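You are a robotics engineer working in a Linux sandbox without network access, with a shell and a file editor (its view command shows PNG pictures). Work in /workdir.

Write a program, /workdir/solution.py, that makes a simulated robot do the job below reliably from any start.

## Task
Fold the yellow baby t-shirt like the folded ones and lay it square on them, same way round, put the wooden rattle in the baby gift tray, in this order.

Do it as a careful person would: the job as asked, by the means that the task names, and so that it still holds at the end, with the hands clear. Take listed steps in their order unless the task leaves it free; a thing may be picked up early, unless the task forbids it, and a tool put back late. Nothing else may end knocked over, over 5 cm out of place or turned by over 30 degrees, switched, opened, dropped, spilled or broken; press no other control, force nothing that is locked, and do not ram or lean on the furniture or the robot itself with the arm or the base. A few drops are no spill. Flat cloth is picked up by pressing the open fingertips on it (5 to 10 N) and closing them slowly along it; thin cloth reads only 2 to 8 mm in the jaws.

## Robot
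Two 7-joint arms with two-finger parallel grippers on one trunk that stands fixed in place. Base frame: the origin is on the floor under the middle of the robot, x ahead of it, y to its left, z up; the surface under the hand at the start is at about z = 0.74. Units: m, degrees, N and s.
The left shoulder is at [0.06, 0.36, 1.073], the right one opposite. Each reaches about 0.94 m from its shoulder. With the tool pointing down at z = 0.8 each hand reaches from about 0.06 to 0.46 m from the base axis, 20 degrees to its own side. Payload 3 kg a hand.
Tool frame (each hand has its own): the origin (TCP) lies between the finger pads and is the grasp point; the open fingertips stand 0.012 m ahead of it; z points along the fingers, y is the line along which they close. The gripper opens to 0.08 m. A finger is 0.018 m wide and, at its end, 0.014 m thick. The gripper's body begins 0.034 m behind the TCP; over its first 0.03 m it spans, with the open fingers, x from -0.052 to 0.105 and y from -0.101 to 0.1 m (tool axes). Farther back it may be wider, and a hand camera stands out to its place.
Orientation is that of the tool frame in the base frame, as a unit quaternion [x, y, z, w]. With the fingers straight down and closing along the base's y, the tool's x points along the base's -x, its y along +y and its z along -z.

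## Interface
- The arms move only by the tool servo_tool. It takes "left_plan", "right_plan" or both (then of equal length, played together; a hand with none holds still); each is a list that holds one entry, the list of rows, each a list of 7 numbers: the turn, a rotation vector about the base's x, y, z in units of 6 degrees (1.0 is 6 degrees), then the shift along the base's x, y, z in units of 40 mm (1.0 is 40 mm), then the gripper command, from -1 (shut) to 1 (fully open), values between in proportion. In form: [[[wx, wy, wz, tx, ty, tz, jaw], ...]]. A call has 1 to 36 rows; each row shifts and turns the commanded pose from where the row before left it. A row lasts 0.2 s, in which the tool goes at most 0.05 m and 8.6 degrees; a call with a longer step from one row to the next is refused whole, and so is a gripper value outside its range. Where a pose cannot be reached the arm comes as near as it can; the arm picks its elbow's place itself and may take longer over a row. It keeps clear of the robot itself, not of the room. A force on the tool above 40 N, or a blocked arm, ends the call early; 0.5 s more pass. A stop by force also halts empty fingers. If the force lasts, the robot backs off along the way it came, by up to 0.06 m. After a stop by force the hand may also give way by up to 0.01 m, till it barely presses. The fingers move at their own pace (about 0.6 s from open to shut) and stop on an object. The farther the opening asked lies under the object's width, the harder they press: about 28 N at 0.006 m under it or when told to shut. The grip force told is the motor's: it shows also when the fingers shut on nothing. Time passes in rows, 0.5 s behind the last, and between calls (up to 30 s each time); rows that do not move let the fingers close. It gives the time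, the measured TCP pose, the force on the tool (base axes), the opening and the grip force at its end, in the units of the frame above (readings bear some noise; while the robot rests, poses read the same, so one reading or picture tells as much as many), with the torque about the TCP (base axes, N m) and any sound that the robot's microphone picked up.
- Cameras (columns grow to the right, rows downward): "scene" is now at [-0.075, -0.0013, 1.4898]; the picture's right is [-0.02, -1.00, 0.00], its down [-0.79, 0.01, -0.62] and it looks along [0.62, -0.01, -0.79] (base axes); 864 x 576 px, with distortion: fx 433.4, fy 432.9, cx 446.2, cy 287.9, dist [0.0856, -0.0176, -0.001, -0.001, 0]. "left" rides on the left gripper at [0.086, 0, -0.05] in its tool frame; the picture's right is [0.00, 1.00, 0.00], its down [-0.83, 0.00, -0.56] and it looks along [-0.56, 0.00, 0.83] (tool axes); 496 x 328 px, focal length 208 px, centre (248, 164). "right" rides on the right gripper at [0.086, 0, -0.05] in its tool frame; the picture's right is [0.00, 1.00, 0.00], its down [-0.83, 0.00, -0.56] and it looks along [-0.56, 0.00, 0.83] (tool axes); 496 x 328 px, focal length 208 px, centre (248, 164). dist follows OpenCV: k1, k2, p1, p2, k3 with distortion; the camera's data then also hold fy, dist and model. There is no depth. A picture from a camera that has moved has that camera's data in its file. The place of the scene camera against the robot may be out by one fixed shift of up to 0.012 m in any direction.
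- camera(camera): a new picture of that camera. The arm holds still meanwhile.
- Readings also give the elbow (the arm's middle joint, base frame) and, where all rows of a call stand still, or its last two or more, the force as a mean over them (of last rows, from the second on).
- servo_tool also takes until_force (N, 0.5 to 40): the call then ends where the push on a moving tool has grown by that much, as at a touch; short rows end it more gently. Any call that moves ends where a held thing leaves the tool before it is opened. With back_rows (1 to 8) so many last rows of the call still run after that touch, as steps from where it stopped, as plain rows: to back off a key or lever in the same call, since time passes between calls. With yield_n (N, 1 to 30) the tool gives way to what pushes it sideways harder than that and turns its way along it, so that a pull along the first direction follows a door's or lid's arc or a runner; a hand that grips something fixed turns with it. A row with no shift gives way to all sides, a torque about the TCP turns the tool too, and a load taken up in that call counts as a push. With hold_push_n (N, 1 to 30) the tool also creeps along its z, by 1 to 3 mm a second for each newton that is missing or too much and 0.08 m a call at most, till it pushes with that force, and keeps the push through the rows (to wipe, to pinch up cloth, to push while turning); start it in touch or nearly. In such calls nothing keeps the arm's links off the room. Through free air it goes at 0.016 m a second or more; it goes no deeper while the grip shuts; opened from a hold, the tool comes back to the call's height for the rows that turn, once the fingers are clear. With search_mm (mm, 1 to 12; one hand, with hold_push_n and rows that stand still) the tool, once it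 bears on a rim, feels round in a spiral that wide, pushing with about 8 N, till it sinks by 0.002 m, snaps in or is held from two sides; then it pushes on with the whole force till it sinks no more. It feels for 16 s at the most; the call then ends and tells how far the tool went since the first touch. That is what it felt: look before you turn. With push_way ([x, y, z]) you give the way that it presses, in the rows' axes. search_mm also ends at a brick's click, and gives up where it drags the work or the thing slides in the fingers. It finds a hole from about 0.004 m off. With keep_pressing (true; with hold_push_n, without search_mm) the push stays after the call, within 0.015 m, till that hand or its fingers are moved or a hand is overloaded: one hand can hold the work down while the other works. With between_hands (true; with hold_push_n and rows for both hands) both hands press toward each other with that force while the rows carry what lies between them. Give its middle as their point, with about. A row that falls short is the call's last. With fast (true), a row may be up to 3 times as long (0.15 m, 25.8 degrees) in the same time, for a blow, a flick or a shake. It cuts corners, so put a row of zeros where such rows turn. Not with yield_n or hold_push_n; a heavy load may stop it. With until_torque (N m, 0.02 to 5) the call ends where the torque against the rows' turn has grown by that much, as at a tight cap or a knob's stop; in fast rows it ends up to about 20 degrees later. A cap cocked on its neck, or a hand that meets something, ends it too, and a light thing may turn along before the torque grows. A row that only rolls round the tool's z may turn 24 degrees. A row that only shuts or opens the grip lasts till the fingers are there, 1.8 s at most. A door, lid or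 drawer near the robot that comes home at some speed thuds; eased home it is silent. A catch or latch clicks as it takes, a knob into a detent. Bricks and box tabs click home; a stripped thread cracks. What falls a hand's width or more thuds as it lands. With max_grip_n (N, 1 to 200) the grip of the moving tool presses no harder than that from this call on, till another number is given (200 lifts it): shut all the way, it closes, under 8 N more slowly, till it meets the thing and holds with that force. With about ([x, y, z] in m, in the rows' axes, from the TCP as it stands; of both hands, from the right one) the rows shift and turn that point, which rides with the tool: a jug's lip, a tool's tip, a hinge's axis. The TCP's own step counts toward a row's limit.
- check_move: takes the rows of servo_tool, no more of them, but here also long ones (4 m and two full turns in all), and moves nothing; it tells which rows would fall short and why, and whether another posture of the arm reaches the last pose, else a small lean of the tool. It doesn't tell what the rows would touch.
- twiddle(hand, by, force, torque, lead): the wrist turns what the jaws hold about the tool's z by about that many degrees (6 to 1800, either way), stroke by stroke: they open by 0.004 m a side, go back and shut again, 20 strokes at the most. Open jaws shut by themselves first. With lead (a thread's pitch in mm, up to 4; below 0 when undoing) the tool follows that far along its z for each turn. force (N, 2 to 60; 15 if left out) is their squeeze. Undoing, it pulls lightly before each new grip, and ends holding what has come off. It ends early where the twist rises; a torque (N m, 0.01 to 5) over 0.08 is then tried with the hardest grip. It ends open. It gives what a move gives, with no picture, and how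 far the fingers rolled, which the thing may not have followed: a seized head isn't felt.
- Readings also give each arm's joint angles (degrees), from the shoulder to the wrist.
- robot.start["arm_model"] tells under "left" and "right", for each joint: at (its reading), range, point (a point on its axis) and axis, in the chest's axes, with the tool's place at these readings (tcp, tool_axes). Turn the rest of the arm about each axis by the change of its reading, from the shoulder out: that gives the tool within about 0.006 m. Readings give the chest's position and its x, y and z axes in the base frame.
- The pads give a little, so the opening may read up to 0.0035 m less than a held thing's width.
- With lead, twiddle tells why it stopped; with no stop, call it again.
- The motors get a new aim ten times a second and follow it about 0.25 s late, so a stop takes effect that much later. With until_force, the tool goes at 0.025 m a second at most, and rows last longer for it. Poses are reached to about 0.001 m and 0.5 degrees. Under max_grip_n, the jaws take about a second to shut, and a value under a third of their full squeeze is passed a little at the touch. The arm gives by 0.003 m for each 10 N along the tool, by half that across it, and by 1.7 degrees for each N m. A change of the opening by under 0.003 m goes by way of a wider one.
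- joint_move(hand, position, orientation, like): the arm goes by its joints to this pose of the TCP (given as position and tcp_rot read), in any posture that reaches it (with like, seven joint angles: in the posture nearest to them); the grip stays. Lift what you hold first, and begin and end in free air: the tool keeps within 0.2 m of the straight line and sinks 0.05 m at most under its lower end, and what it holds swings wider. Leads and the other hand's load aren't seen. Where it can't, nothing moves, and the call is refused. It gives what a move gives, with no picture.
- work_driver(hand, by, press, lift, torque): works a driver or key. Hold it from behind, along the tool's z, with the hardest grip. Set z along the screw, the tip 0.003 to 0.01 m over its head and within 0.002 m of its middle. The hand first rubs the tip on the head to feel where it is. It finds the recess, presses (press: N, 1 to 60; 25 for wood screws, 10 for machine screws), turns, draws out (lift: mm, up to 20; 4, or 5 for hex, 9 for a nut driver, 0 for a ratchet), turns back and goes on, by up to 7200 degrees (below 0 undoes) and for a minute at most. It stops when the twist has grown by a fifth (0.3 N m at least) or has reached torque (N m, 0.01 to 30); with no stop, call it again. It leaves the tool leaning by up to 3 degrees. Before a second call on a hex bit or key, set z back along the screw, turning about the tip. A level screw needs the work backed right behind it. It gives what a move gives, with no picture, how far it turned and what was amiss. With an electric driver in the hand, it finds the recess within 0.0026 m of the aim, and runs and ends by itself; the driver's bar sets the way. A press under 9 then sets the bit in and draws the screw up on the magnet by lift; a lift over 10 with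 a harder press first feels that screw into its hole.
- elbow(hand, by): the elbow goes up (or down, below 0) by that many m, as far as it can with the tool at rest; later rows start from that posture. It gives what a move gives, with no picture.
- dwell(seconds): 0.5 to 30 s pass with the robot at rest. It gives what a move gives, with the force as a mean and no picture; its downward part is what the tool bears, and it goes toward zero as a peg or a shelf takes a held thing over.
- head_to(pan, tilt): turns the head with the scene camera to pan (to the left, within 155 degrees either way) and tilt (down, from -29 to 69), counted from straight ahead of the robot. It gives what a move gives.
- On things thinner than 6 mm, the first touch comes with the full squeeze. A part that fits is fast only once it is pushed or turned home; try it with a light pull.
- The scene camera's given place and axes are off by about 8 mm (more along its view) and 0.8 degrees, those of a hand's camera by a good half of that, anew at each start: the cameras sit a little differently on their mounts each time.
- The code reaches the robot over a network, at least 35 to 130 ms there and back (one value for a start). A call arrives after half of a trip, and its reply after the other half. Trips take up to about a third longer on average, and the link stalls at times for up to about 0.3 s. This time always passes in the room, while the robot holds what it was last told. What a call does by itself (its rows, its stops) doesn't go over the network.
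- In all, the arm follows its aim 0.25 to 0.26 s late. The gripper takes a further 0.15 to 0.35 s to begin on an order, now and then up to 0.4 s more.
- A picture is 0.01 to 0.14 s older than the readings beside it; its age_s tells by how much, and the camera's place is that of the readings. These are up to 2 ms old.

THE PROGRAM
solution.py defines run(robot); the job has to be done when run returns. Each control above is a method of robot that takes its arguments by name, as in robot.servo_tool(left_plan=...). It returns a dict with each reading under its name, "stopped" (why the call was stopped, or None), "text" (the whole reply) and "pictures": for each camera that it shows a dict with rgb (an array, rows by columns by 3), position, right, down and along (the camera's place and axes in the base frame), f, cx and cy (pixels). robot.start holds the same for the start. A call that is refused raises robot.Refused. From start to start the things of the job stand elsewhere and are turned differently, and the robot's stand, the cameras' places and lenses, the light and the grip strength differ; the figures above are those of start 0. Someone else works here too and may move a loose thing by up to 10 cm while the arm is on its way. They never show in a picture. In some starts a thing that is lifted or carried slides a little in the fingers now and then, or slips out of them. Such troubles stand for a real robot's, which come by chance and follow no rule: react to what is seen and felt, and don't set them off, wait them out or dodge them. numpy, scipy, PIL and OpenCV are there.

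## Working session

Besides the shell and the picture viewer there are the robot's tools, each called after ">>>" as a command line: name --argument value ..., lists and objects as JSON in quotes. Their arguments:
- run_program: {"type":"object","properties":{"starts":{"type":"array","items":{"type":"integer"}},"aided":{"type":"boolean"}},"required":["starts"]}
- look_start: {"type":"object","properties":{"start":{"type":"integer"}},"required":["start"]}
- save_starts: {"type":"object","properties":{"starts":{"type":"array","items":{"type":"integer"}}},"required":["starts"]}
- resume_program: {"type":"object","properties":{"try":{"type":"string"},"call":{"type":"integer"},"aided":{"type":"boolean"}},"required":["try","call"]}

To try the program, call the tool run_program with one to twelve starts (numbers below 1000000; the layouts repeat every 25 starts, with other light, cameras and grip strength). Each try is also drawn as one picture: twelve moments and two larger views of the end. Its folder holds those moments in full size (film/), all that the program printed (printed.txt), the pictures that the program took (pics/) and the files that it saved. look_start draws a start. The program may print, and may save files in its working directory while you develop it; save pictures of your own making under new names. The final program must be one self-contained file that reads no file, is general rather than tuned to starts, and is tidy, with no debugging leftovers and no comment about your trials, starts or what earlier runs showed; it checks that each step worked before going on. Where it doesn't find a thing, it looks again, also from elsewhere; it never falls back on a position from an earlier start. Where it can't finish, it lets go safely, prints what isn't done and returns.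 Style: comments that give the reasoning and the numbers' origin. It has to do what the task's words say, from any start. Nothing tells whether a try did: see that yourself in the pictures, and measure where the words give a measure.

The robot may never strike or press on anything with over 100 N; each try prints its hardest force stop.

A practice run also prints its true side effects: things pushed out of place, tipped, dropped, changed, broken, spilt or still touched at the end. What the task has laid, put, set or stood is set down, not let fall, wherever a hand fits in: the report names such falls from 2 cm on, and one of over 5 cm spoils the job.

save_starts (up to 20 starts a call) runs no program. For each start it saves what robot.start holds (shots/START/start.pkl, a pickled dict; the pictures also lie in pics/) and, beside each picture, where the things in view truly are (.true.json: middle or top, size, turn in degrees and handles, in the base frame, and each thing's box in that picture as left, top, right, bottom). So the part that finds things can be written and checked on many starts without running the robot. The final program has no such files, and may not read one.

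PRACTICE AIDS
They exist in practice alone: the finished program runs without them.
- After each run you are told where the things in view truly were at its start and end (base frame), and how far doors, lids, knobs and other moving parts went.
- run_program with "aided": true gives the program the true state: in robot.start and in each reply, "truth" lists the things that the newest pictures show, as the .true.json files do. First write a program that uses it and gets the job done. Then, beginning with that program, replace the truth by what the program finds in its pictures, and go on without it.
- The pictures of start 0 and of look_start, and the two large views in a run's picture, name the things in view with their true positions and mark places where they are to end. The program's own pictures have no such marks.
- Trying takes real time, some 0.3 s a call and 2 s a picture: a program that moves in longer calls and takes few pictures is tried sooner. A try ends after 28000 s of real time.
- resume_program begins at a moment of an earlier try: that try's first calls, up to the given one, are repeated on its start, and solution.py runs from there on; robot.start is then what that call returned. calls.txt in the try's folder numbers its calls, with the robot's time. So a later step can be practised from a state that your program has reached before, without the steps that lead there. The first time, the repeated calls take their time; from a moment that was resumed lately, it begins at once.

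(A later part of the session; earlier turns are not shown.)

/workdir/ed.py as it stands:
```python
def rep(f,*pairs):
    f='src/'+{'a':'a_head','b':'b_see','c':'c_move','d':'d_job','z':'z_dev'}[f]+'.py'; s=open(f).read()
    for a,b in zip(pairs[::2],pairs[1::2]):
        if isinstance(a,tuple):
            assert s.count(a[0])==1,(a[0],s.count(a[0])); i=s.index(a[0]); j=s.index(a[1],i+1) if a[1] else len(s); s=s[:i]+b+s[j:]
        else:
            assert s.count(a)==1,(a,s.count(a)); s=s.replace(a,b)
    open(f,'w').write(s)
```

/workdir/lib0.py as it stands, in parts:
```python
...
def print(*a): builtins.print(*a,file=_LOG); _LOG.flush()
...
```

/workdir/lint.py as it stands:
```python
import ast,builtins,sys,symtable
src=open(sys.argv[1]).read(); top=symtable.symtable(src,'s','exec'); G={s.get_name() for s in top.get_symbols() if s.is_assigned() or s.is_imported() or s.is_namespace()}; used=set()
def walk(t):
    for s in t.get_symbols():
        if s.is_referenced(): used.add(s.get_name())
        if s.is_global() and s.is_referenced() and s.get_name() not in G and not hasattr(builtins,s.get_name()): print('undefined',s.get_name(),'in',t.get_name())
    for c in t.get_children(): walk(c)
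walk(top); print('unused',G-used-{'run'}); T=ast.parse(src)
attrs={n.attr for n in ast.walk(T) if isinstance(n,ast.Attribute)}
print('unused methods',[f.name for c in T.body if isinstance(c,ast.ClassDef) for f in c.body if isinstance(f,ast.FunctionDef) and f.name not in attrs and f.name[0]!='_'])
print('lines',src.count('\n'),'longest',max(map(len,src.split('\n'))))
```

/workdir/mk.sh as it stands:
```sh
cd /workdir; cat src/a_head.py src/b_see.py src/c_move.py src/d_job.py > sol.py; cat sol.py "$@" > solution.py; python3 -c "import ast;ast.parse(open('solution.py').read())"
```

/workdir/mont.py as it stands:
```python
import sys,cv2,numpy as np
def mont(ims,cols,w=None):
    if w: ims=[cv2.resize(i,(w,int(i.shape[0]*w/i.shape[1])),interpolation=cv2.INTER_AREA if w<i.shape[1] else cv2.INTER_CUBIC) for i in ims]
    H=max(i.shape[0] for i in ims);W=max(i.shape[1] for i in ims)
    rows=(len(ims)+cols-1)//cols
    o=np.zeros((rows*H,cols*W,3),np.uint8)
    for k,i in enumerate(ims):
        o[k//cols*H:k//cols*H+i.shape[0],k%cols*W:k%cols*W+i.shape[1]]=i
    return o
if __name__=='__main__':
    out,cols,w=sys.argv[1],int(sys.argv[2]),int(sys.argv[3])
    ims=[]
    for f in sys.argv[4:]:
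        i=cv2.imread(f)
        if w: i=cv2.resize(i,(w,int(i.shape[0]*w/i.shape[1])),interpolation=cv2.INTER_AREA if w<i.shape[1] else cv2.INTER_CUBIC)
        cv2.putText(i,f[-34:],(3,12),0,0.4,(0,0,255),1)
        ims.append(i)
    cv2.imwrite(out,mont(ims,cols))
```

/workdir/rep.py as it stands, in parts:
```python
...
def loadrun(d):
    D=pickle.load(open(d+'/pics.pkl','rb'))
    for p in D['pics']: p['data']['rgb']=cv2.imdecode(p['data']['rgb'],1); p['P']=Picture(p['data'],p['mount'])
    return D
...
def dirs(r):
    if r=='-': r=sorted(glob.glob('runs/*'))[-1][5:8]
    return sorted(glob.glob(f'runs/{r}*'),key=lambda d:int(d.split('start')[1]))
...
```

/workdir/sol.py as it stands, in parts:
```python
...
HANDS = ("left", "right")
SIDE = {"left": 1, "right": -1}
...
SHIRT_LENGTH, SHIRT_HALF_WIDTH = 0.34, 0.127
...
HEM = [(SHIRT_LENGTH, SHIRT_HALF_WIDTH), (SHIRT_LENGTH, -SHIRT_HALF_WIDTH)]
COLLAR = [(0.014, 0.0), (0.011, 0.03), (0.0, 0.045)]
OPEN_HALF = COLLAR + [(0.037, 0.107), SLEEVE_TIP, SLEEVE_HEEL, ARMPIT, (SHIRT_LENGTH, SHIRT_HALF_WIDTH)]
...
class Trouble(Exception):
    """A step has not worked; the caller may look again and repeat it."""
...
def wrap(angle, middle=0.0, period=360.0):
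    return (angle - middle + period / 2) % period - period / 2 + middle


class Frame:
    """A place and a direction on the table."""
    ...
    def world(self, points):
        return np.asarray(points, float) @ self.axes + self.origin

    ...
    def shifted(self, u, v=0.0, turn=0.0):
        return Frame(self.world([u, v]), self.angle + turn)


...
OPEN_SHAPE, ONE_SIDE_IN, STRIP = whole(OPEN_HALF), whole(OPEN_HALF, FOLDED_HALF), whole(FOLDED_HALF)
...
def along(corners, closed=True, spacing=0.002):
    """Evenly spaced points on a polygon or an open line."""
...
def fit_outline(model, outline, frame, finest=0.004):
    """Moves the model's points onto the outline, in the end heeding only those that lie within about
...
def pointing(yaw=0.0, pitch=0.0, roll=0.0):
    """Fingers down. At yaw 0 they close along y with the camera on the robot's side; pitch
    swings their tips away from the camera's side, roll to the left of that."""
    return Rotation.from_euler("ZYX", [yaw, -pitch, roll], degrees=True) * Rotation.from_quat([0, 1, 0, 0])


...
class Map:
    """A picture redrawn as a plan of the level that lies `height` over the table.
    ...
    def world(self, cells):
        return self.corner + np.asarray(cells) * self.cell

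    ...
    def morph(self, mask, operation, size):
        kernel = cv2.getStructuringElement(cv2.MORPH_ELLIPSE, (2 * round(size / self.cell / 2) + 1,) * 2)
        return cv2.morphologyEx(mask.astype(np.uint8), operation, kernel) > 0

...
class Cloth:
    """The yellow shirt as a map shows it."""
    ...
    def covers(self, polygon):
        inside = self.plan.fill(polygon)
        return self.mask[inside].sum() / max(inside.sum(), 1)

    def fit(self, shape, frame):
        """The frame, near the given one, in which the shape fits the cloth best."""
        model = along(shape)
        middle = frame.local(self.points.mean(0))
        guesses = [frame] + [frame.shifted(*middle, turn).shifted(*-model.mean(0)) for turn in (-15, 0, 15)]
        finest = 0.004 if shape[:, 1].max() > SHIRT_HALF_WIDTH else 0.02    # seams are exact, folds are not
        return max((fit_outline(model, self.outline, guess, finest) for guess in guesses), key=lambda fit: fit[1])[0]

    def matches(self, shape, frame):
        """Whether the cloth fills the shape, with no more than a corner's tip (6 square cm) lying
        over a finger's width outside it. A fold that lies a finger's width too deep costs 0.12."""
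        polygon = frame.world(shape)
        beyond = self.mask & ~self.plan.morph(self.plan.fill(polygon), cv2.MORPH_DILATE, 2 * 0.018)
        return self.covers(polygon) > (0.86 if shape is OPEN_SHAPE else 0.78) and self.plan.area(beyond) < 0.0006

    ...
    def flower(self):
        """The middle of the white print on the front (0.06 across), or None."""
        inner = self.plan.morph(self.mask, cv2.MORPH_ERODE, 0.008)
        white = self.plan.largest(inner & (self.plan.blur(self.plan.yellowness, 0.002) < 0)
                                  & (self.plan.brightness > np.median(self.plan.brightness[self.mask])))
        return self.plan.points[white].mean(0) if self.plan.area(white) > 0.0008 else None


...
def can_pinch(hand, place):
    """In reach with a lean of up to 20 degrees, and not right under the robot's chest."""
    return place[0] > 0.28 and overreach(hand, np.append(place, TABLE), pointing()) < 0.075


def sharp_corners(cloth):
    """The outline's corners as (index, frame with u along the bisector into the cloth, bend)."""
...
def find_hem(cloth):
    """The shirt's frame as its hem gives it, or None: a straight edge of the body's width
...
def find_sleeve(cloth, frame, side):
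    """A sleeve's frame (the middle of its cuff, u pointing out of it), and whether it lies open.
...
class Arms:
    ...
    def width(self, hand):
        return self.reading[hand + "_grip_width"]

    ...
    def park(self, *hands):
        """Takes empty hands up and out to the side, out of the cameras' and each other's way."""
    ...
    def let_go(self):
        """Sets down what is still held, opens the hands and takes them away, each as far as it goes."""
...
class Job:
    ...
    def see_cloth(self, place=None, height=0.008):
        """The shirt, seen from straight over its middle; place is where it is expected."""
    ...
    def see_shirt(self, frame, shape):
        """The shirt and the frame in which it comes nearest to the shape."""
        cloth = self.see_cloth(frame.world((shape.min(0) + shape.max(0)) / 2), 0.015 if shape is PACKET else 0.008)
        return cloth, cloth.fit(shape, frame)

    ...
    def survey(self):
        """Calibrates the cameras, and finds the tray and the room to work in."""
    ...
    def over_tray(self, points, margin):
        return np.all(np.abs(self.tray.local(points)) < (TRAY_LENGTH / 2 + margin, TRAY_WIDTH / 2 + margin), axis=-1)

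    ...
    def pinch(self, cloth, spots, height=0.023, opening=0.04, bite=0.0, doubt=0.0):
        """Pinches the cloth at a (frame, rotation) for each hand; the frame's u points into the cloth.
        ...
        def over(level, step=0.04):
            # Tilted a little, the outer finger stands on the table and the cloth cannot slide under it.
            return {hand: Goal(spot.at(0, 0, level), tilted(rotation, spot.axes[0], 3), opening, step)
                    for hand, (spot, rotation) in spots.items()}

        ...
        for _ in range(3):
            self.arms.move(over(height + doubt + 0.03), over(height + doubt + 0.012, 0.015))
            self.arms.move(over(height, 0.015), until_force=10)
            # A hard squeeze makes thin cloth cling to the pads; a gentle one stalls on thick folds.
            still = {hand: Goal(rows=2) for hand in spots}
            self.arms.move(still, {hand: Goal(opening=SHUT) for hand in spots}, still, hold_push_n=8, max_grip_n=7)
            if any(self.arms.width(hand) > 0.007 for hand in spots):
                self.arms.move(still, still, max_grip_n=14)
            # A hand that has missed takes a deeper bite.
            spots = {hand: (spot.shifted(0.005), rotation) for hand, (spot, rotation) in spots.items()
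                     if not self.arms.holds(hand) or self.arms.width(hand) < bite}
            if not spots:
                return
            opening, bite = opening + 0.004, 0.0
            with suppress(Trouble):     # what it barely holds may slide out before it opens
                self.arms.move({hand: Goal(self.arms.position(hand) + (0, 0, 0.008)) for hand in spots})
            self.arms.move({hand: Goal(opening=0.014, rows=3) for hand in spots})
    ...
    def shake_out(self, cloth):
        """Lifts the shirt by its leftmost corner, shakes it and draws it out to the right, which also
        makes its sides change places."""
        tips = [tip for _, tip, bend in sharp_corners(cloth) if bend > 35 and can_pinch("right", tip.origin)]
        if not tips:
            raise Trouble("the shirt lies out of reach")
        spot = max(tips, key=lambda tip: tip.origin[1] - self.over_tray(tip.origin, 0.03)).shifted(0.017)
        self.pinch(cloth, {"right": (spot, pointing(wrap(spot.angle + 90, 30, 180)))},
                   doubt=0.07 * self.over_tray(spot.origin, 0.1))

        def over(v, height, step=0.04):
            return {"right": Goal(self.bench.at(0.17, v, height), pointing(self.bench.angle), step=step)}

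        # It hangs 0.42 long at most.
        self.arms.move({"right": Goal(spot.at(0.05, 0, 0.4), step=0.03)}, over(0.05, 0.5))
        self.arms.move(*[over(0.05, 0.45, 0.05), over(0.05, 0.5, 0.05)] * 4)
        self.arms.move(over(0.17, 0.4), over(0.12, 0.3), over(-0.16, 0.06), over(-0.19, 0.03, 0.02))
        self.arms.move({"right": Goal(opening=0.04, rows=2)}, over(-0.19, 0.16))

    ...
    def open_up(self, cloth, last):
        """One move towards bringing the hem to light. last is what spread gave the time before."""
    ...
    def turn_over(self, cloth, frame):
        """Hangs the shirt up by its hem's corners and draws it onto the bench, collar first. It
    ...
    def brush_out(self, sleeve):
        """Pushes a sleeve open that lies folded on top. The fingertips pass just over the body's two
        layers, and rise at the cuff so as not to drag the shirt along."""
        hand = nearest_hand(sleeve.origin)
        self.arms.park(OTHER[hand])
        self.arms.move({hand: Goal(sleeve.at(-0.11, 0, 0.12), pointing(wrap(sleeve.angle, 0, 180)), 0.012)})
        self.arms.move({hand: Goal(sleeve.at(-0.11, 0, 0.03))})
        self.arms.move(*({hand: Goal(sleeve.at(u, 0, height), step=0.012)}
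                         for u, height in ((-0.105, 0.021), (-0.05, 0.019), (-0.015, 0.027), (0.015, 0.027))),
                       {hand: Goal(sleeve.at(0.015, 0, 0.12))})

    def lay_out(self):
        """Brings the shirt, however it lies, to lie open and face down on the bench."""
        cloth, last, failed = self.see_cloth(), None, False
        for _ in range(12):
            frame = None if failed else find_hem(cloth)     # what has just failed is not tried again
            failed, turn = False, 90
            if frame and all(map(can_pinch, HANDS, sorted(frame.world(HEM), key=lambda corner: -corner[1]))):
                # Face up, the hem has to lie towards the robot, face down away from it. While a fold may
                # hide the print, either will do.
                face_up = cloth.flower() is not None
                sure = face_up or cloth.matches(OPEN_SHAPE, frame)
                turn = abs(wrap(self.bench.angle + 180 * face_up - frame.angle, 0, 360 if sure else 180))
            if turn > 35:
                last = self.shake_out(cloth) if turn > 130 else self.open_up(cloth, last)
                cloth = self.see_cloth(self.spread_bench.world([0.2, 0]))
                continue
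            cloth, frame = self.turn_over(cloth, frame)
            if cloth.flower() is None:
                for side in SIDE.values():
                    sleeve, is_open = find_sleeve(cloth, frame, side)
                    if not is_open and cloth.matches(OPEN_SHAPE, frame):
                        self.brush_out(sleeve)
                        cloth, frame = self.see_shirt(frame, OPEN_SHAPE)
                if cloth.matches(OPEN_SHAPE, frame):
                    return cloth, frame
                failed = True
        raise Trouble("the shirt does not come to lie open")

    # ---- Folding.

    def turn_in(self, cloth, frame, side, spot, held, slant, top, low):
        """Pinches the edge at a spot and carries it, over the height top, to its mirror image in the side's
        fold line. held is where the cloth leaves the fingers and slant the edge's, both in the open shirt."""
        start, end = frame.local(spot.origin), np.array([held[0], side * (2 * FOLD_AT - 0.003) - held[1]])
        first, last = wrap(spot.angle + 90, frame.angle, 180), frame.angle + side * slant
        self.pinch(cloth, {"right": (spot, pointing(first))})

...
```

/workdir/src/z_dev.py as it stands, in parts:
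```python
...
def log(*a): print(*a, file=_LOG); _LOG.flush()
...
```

View /workdir/v/c.jpg

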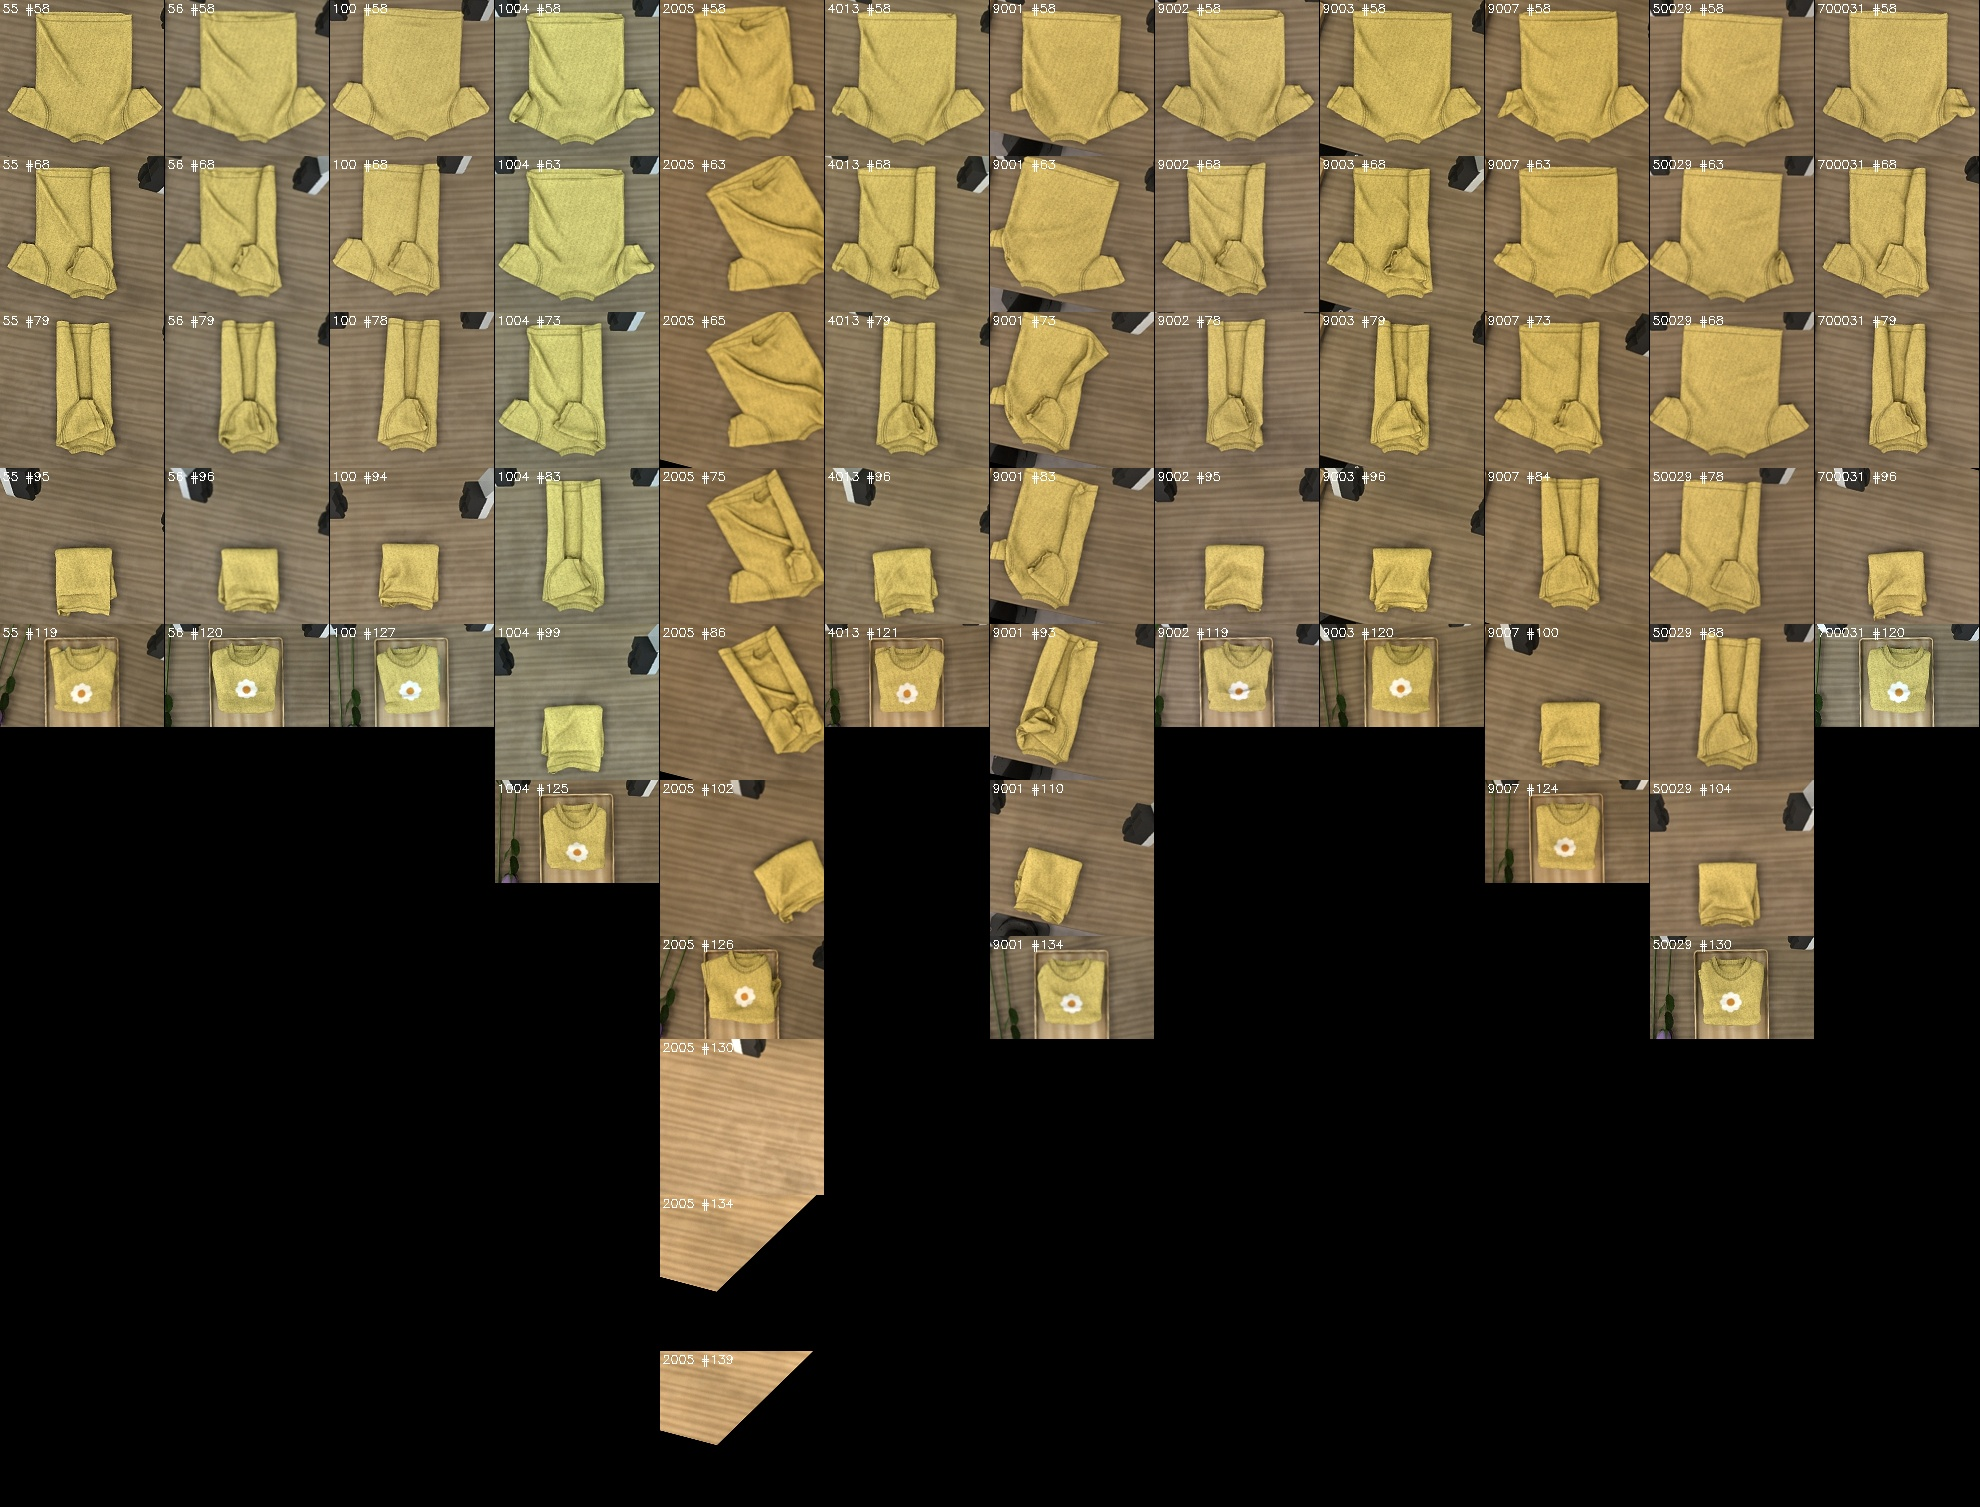

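```bash
cd /workdir && python3 m6.py 043 330 - 35 1 && python3 - <<'E'
import cv2,numpy as np
a=cv2.imread('v/b.jpg');b=cv2.imread('v/c.jpg'); b=cv2.resize(b,(a.shape[1],int(b.shape[0]*a.shape[1]/b.shape[1])))
cv2.imwrite('v/c.jpg',np.vstack([b,a]))
E
grep brush runs/043*/log.txt | cut -c1-120
```

```text
runs/043_start1004/log.txt:> 58 brush_out F(0.449,-0.007,62.2)
runs/043_start1004/log.txt:   . 59 t 108.7 brush_out | r [ 0.396 -0.109  0.861] F[-0.8, 0.5, 0.0] w0.0442 g0.1 q[-4, 4, 
runs/043_start1004/log.txt:   . 60 t 110.0 brush_out | r [ 0.399 -0.102  0.769] F[0.0, -0.4, -0.3] w0.0248 g0.0 q[7, 24,
runs/043_start1004/log.txt:   . 61 t 113.7 brush_out | r [0.456 0.006 0.86 ] F[-0.1, -0.1, 0.3] w0.0118 g0.2 q[7, 22, 34
runs/043_start2005/log.txt:> 58 brush_out F(0.530,-0.473,-43.0)
runs/043_start2005/log.txt:   . 59 t 117.6 brush_out | r [ 0.449 -0.399  0.861] F[-0.5, -0.3, 0.3] w0.0537 g0.1 q[20, -1
runs/043_start2005/log.txt:   . 60 t 118.9 brush_out | r [ 0.451 -0.398  0.768] F[-0.7, -0.2, -0.2] w0.0355 g0.1 q[13, 2
runs/043_start2005/log.txt:   . 61 t 122.5 brush_out | r [ 0.539 -0.481  0.859] F[-0.5, -1.0, -0.5] w0.0118 g0.1 q[14, 1
runs/043_start50029/log.txt:> 58 brush_out F(0.456,-0.000,59.1)
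runs/043_start50029/log.txt:   . 59 t 115.2 brush_out | r [ 0.397 -0.094  0.86 ] F[0.4, 0.0, 0.0] w0.0438 g0.0 q[-10, 7,
runs/043_start50029/log.txt:   . 60 t 116.5 brush_out | r [ 0.399 -0.095  0.769] F[0.0, 0.4, 0.2] w0.0257 g0.0 q[6, 24, 
runs/043_start50029/log.txt:   . 61 t 120.6 brush_out | r [0.464 0.013 0.863] F[-0.3, 0.3, 0.1] w0.0167 g0.0 q[4, 24, 38
runs/043_start50029/log.txt:> 63 brush_out F(0.434,-0.359,-66.3)
runs/043_start50029/log.txt:   . 64 t 126.3 brush_out | r [ 0.39  -0.258  0.859] F[-0.1, 0.3, -0.5] w0.0438 g0.0 q[-13, 
runs/043_start50029/log.txt:   . 65 t 127.6 brush_out | r [ 0.389 -0.259  0.772] F[0.8, 0.4, 0.7] w0.0258 g0.0 q[1, 15, 
runs/043_start50029/log.txt:   . 66 t 131.3 brush_out | r [ 0.438 -0.37   0.859] F[-0.6, -0.4, -0.5] w0.012 g0.1 q[-29, 
runs/043_start9001/log.txt:> 58 brush_out F(0.482,-0.004,70.9)
runs/043_start9001/log.txt:   . 59 t 124.5 brush_out | r [ 0.446 -0.108  0.86 ] F[-0.4, 0.2, 0.1] w0.0428 g0.1 q[30, 8, 
runs/043_start9001/log.txt:   . 60 t 126.7 brush_out | r [ 0.447 -0.108  0.771] F[1.0, 0.1, -0.7] w0.0095 g0.1 q[33, 23,
runs/043_start9001/log.txt:   . 61 t 131.1 brush_out | r [0.487 0.01  0.86 ] F[-0.9, 0.1, 0.6] w0.0115 g0.0 q[39, 21, 2,
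runs/043_start9007/log.txt:> 58 brush_out F(0.397,-0.164,81.9)
runs/043_start9007/log.txt:   . 59 t 115.1 brush_out | r [ 0.38  -0.272  0.861] F[-0.6, -1.3, -0.2] w0.0351 g0.1 q[27, -
runs/043_start9007/log.txt:   . 60 t 117.8 brush_out | r [ 0.382 -0.272  0.769] F[-0.7, 0.6, 1.3] w0.0144 g0.0 q[21, 15,
runs/043_start9007/log.txt:   . 61 t 121.4 brush_out | r [ 0.398 -0.149  0.86 ] F[-0.2, 0.3, -0.2] w0.0123 g0.1 q[52, 0,
```

View /workdir/v/c.jpg

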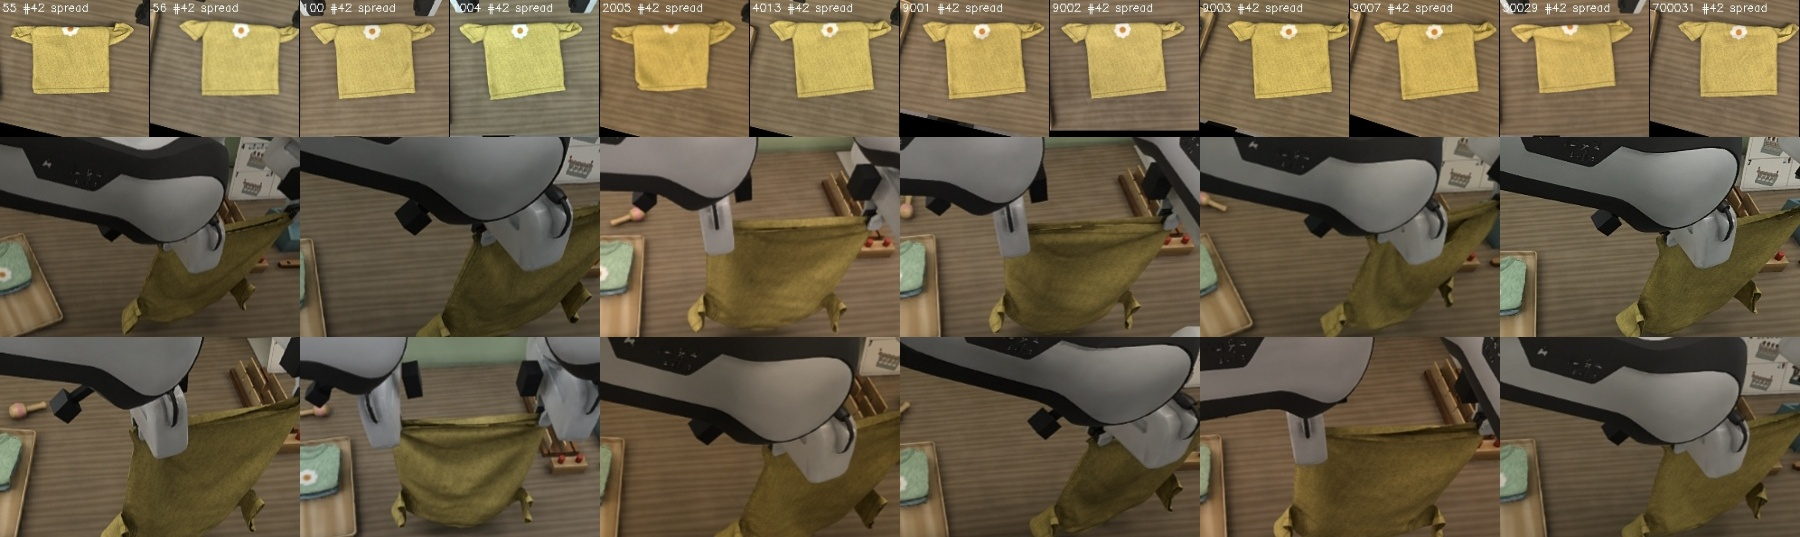

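```bash
cd /workdir && cat > t18.py <<'E'
from rep import *
for r in sys.argv[1].split(','):
  for d in dirs(r):
    D=loadrun(d); b=Frame(*D['job']['bench']); o=[]
    for p in D['pics']:
        if p['cam']=='right' and p['tag'] in ('see_shirt','turn_over/see_shirt') and p['n']<int(sys.argv[2]):
            try: c=Cloth(Map(p['P'],0.008,b.world([0.17,0]),0.3))
            except Trouble: continue
            f=c.fit(OPEN_SHAPE,b); s=''
            for side in (1,-1):
                model = along(np.array(OPEN_HALF[len(COLLAR):-1] + [(0.22, SHIRT_HALF_WIDTH)]) * (1, side), closed=False)
                share=fit_outline(model,c.outline,f)[1]
                s+=' %.2f/%.2f'%(share,c.covers(f.world(np.array([(0.04,0.1),(0.055,0.13),(0.1,0.13),(0.1,0.1)])*(1,side))))
            o.append('%d:%s'%(p['n'],s))
    print(d[5:],' | '.join(o))
E
python3 t18.py 040,042,043 70
```

```text
040_start50 58: 0.76/1.00 1.00/1.00 | 67: 1.00/1.00 1.00/1.00
040_start51 57: 0.83/1.00 0.91/0.97 | 66: 0.99/1.00 0.93/0.98
040_start52 57: 0.71/1.00 1.00/1.00 | 65: 1.00/1.00 1.00/1.00
040_start53 57: 0.68/1.00 1.00/1.00 | 62: 1.00/1.00 1.00/1.00
040_start54 57: 0.71/1.00 0.70/1.00 | 65: 1.00/1.00 0.68/1.00
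040_start55 57: 1.00/1.00 0.88/1.00 | 62: 1.00/1.00 0.86/1.00
040_start56 57: 0.82/1.00 0.81/1.00 | 62: 0.97/1.00 0.81/1.00 | 67: 1.00/1.00 0.84/1.00
040_start57 57: 0.83/1.00 1.00/1.00 | 62: 1.00/1.00 1.00/1.00
040_start61 57: 1.00/1.00 1.00/1.00
040_start62 57: 0.81/1.00 1.00/0.96 | 62: 0.99/1.00 1.00/0.99
040_start63 57: 0.77/1.00 0.91/1.00 | 62: 1.00/1.00 0.91/1.00 | 68: 1.00/1.00 0.91/1.00
040_start64 58: 0.72/1.00 0.95/1.00 | 63: 1.00/1.00 0.95/1.00
042_start55 58: 1.00/1.00 0.76/1.00 | 63: 1.00/1.00 0.79/1.00
042_start56 58: 0.75/1.00 0.62/1.00 | 63: 0.77/1.00 0.74/1.00 | 68: 0.78/1.00 0.80/1.00
042_start81 58: 1.00/1.00 0.50/1.00 | 63: 1.00/1.00 0.65/1.00
042_start100 58: 0.81/1.00 0.75/1.00 | 63: 1.00/1.00 0.78/1.00 | 68: 1.00/1.00 0.81/1.00
042_start1004 58: 0.61/1.00 0.68/1.00 | 63: 0.61/1.00 0.85/1.00 | 68: 0.62/1.00 0.87/1.00
042_start2005 59: 0.76/1.00 0.53/1.00 | 64: 0.81/1.00 0.65/1.00 | 69: 0.93/1.00 0.68/1.00
042_start3006 58: 0.66/1.00 0.64/1.00 | 63: 0.76/1.00 0.84/1.00 | 68: 0.78/1.00 0.89/1.00
042_start4013 58: 0.73/1.00 0.68/1.00 | 63: 0.77/1.00 0.72/1.00 | 68: 0.77/1.00 0.75/1.00
042_start50029 58: 0.65/1.00 0.60/1.00 | 66: 0.64/1.00 0.83/1.00
042_start60030 58: 0.68/1.00 0.56/1.00 | 63: 0.59/1.00 0.82/1.00 | 69: 0.78/1.00 0.70/1.00
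042_start700031 58: 0.73/1.00 0.64/1.00 | 63: 0.72/1.00 0.78/1.00 | 68: 0.74/1.00 0.79/1.00
042_start800038 58: 0.72/1.00 0.70/1.00 | 63: 0.74/1.00 0.87/1.00 | 68: 0.76/1.00 0.91/1.00
043_start55 58: 1.00/1.00 1.00/1.00
043_start56 58: 1.00/1.00 0.99/1.00
043_start100 58: 1.00/1.00 1.00/1.00
043_start1004 58: 0.83/1.00 1.00/1.00 | 63: 1.00/1.00 1.00/1.00
043_start2005 58: 1.00/1.00 0.85/0.85 | 63: 1.00/1.00 0.69/0.94 | 65: 1.00/1.00 0.72/0.87
043_start4013 58: 1.00/1.00 1.00/1.00
043_start9001 58: 0.60/0.44 0.92/1.00 | 63: 0.58/0.55 1.00/1.00
043_start9002 58: 1.00/1.00 0.99/1.00
043_start9003 58: 1.00/1.00 1.00/1.00
043_start9007 58: 0.89/1.00 1.00/1.00 | 63: 1.00/1.00 1.00/1.00
043_start50029 58: 0.74/1.00 0.79/1.00 | 63: 1.00/1.00 0.78/1.00 | 68: 1.00/1.00 1.00/1.00
043_start700031 58: 1.00/1.00 0.99/1.00
```

```bash
cd /workdir && cat > p.py <<'E'
from ed import rep
rep('a','COLLAR = [','SHOULDER_SEAM = np.array([(0.04, 0.1), (0.055, 0.13), (0.1, 0.13), (0.1, 0.1)])     # where a sleeve is set in\nCOLLAR = [')
rep('d',('    def lay_out','    # ---- Folding'),'''    def lay_out(self):
        """Brings the shirt, however it lies, to lie open and face down on the bench."""
        cloth, last, layings = self.see_cloth(), None, 0
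        for _ in range(14):
            frame, turn = find_hem(cloth), 90
            if frame and layings < 3 and all(map(can_pinch, HANDS, sorted(frame.world(HEM), key=lambda corner: -corner[1]))):
                # Face up, the hem has to lie towards the robot, face down away from it. While a fold may
                # hide the print, either will do.
                face_up = cloth.flower() is not None
                sure = face_up or cloth.matches(OPEN_SHAPE, frame)
                turn = abs(wrap(self.bench.angle + 180 * face_up - frame.angle, 0, 360 if sure else 180))
            if turn > 35:
                last, layings = self.shake_out(cloth) if turn > 130 else self.open_up(cloth, last), 0
                cloth = self.see_cloth(self.spread_bench.world([0.2, 0]))
                continue
            cloth, frame = self.turn_over(cloth, frame)
            layings += 1
            if cloth.flower() is not None or not cloth.matches(OPEN_SHAPE, frame):
                continue
            for side in SIDE.values():
                sleeve, is_open = find_sleeve(cloth, frame, side)
                # Where the shoulder itself is pleated, the fingers would catch on its six layers.
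                if not is_open and cloth.covers(frame.world(SHOULDER_SEAM * (1, side))) > 0.95:
                    self.brush_out(sleeve)
                    cloth, frame = self.see_shirt(frame, OPEN_SHAPE)
            # A cuff that is still turned over after three layings does little harm inside the packet.
            neat = layings == 3 or all(find_sleeve(cloth, frame, side)[1] for side in SIDE.values())
            if neat and cloth.matches(OPEN_SHAPE, frame):
                return cloth, frame
        raise Trouble("the shirt does not come to lie open")

''',
'''pointing(wrap(sleeve.angle, 0, 180)), 0.012)})''','''pointing(wrap(sleeve.angle, 0, 180)), 0.012)}, max_grip_n=200)''',
('        tips = [tip for _, tip, bend in sharp_corners(cloth) if bend > 35','        def over(v, height'),'''        spots = [tip.shifted(0.017) for _, tip, bend in sharp_corners(cloth) if bend > 35]
        spots = [spot for spot in spots if can_pinch("right", spot.origin) and not self.over_tray(spot.origin, 0.04)]
        if not spots:
            # Near the tray's rim the fingers might take that along, so cloth on the tray is taken well inside.
            inner = cloth.plan.points[cloth.plan.morph(cloth.mask, cv2.MORPH_ERODE, 0.04)]
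            spots = [Frame(point, -90) for point in inner[self.over_tray(inner, -0.06)][::50] if can_pinch("right", point)]
        if not spots:
            raise Trouble("the shirt lies out of reach")
        spot = max(spots, key=lambda spot: spot.origin[1])
        self.pinch(cloth, {"right": (spot, pointing(wrap(spot.angle + 90, 30, 180)))},
                   doubt=0.07 * self.over_tray(spot.origin, 0.1))

''',
'''            # A hand that has missed''','''            if any(self.arms.width(hand) > 0.013 for hand in spots):      # the whole packet reads under 0.01
                raise Trouble("the fingers have caught more than the cloth")
            # A hand that has missed''')
E
python3 p.py; cat > x.py <<'E'
def _run(robot):
    job = Job(robot); job.survey()
    cloth = job.see_cloth(); job.open_up(cloth, None)
    cloth = job.see_cloth(job.spread_bench.world([0.2, 0]))
    for k in range(3):
        cloth, frame = job.turn_over(cloth, find_hem(cloth))
    job.shake_out(cloth)
    _ts = Job.see_cloth
    def sc(s, *a, **k):
        r = _ts(s, *a, **k)
        if _N[0] > 290: raise RuntimeError('enough')
        return r
    Job.see_cloth = sc
    for k in range(5):
        try: job.lay_out(); log('NOTE recovered'); break
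        except Trouble: job.arms.let_go()
    job.arms.park()
E
bash mk.sh src/z_dev.py x.py && python3 lint.py sol.py
```

```text
unused set()
unused methods []
lines 1146 longest 136
```

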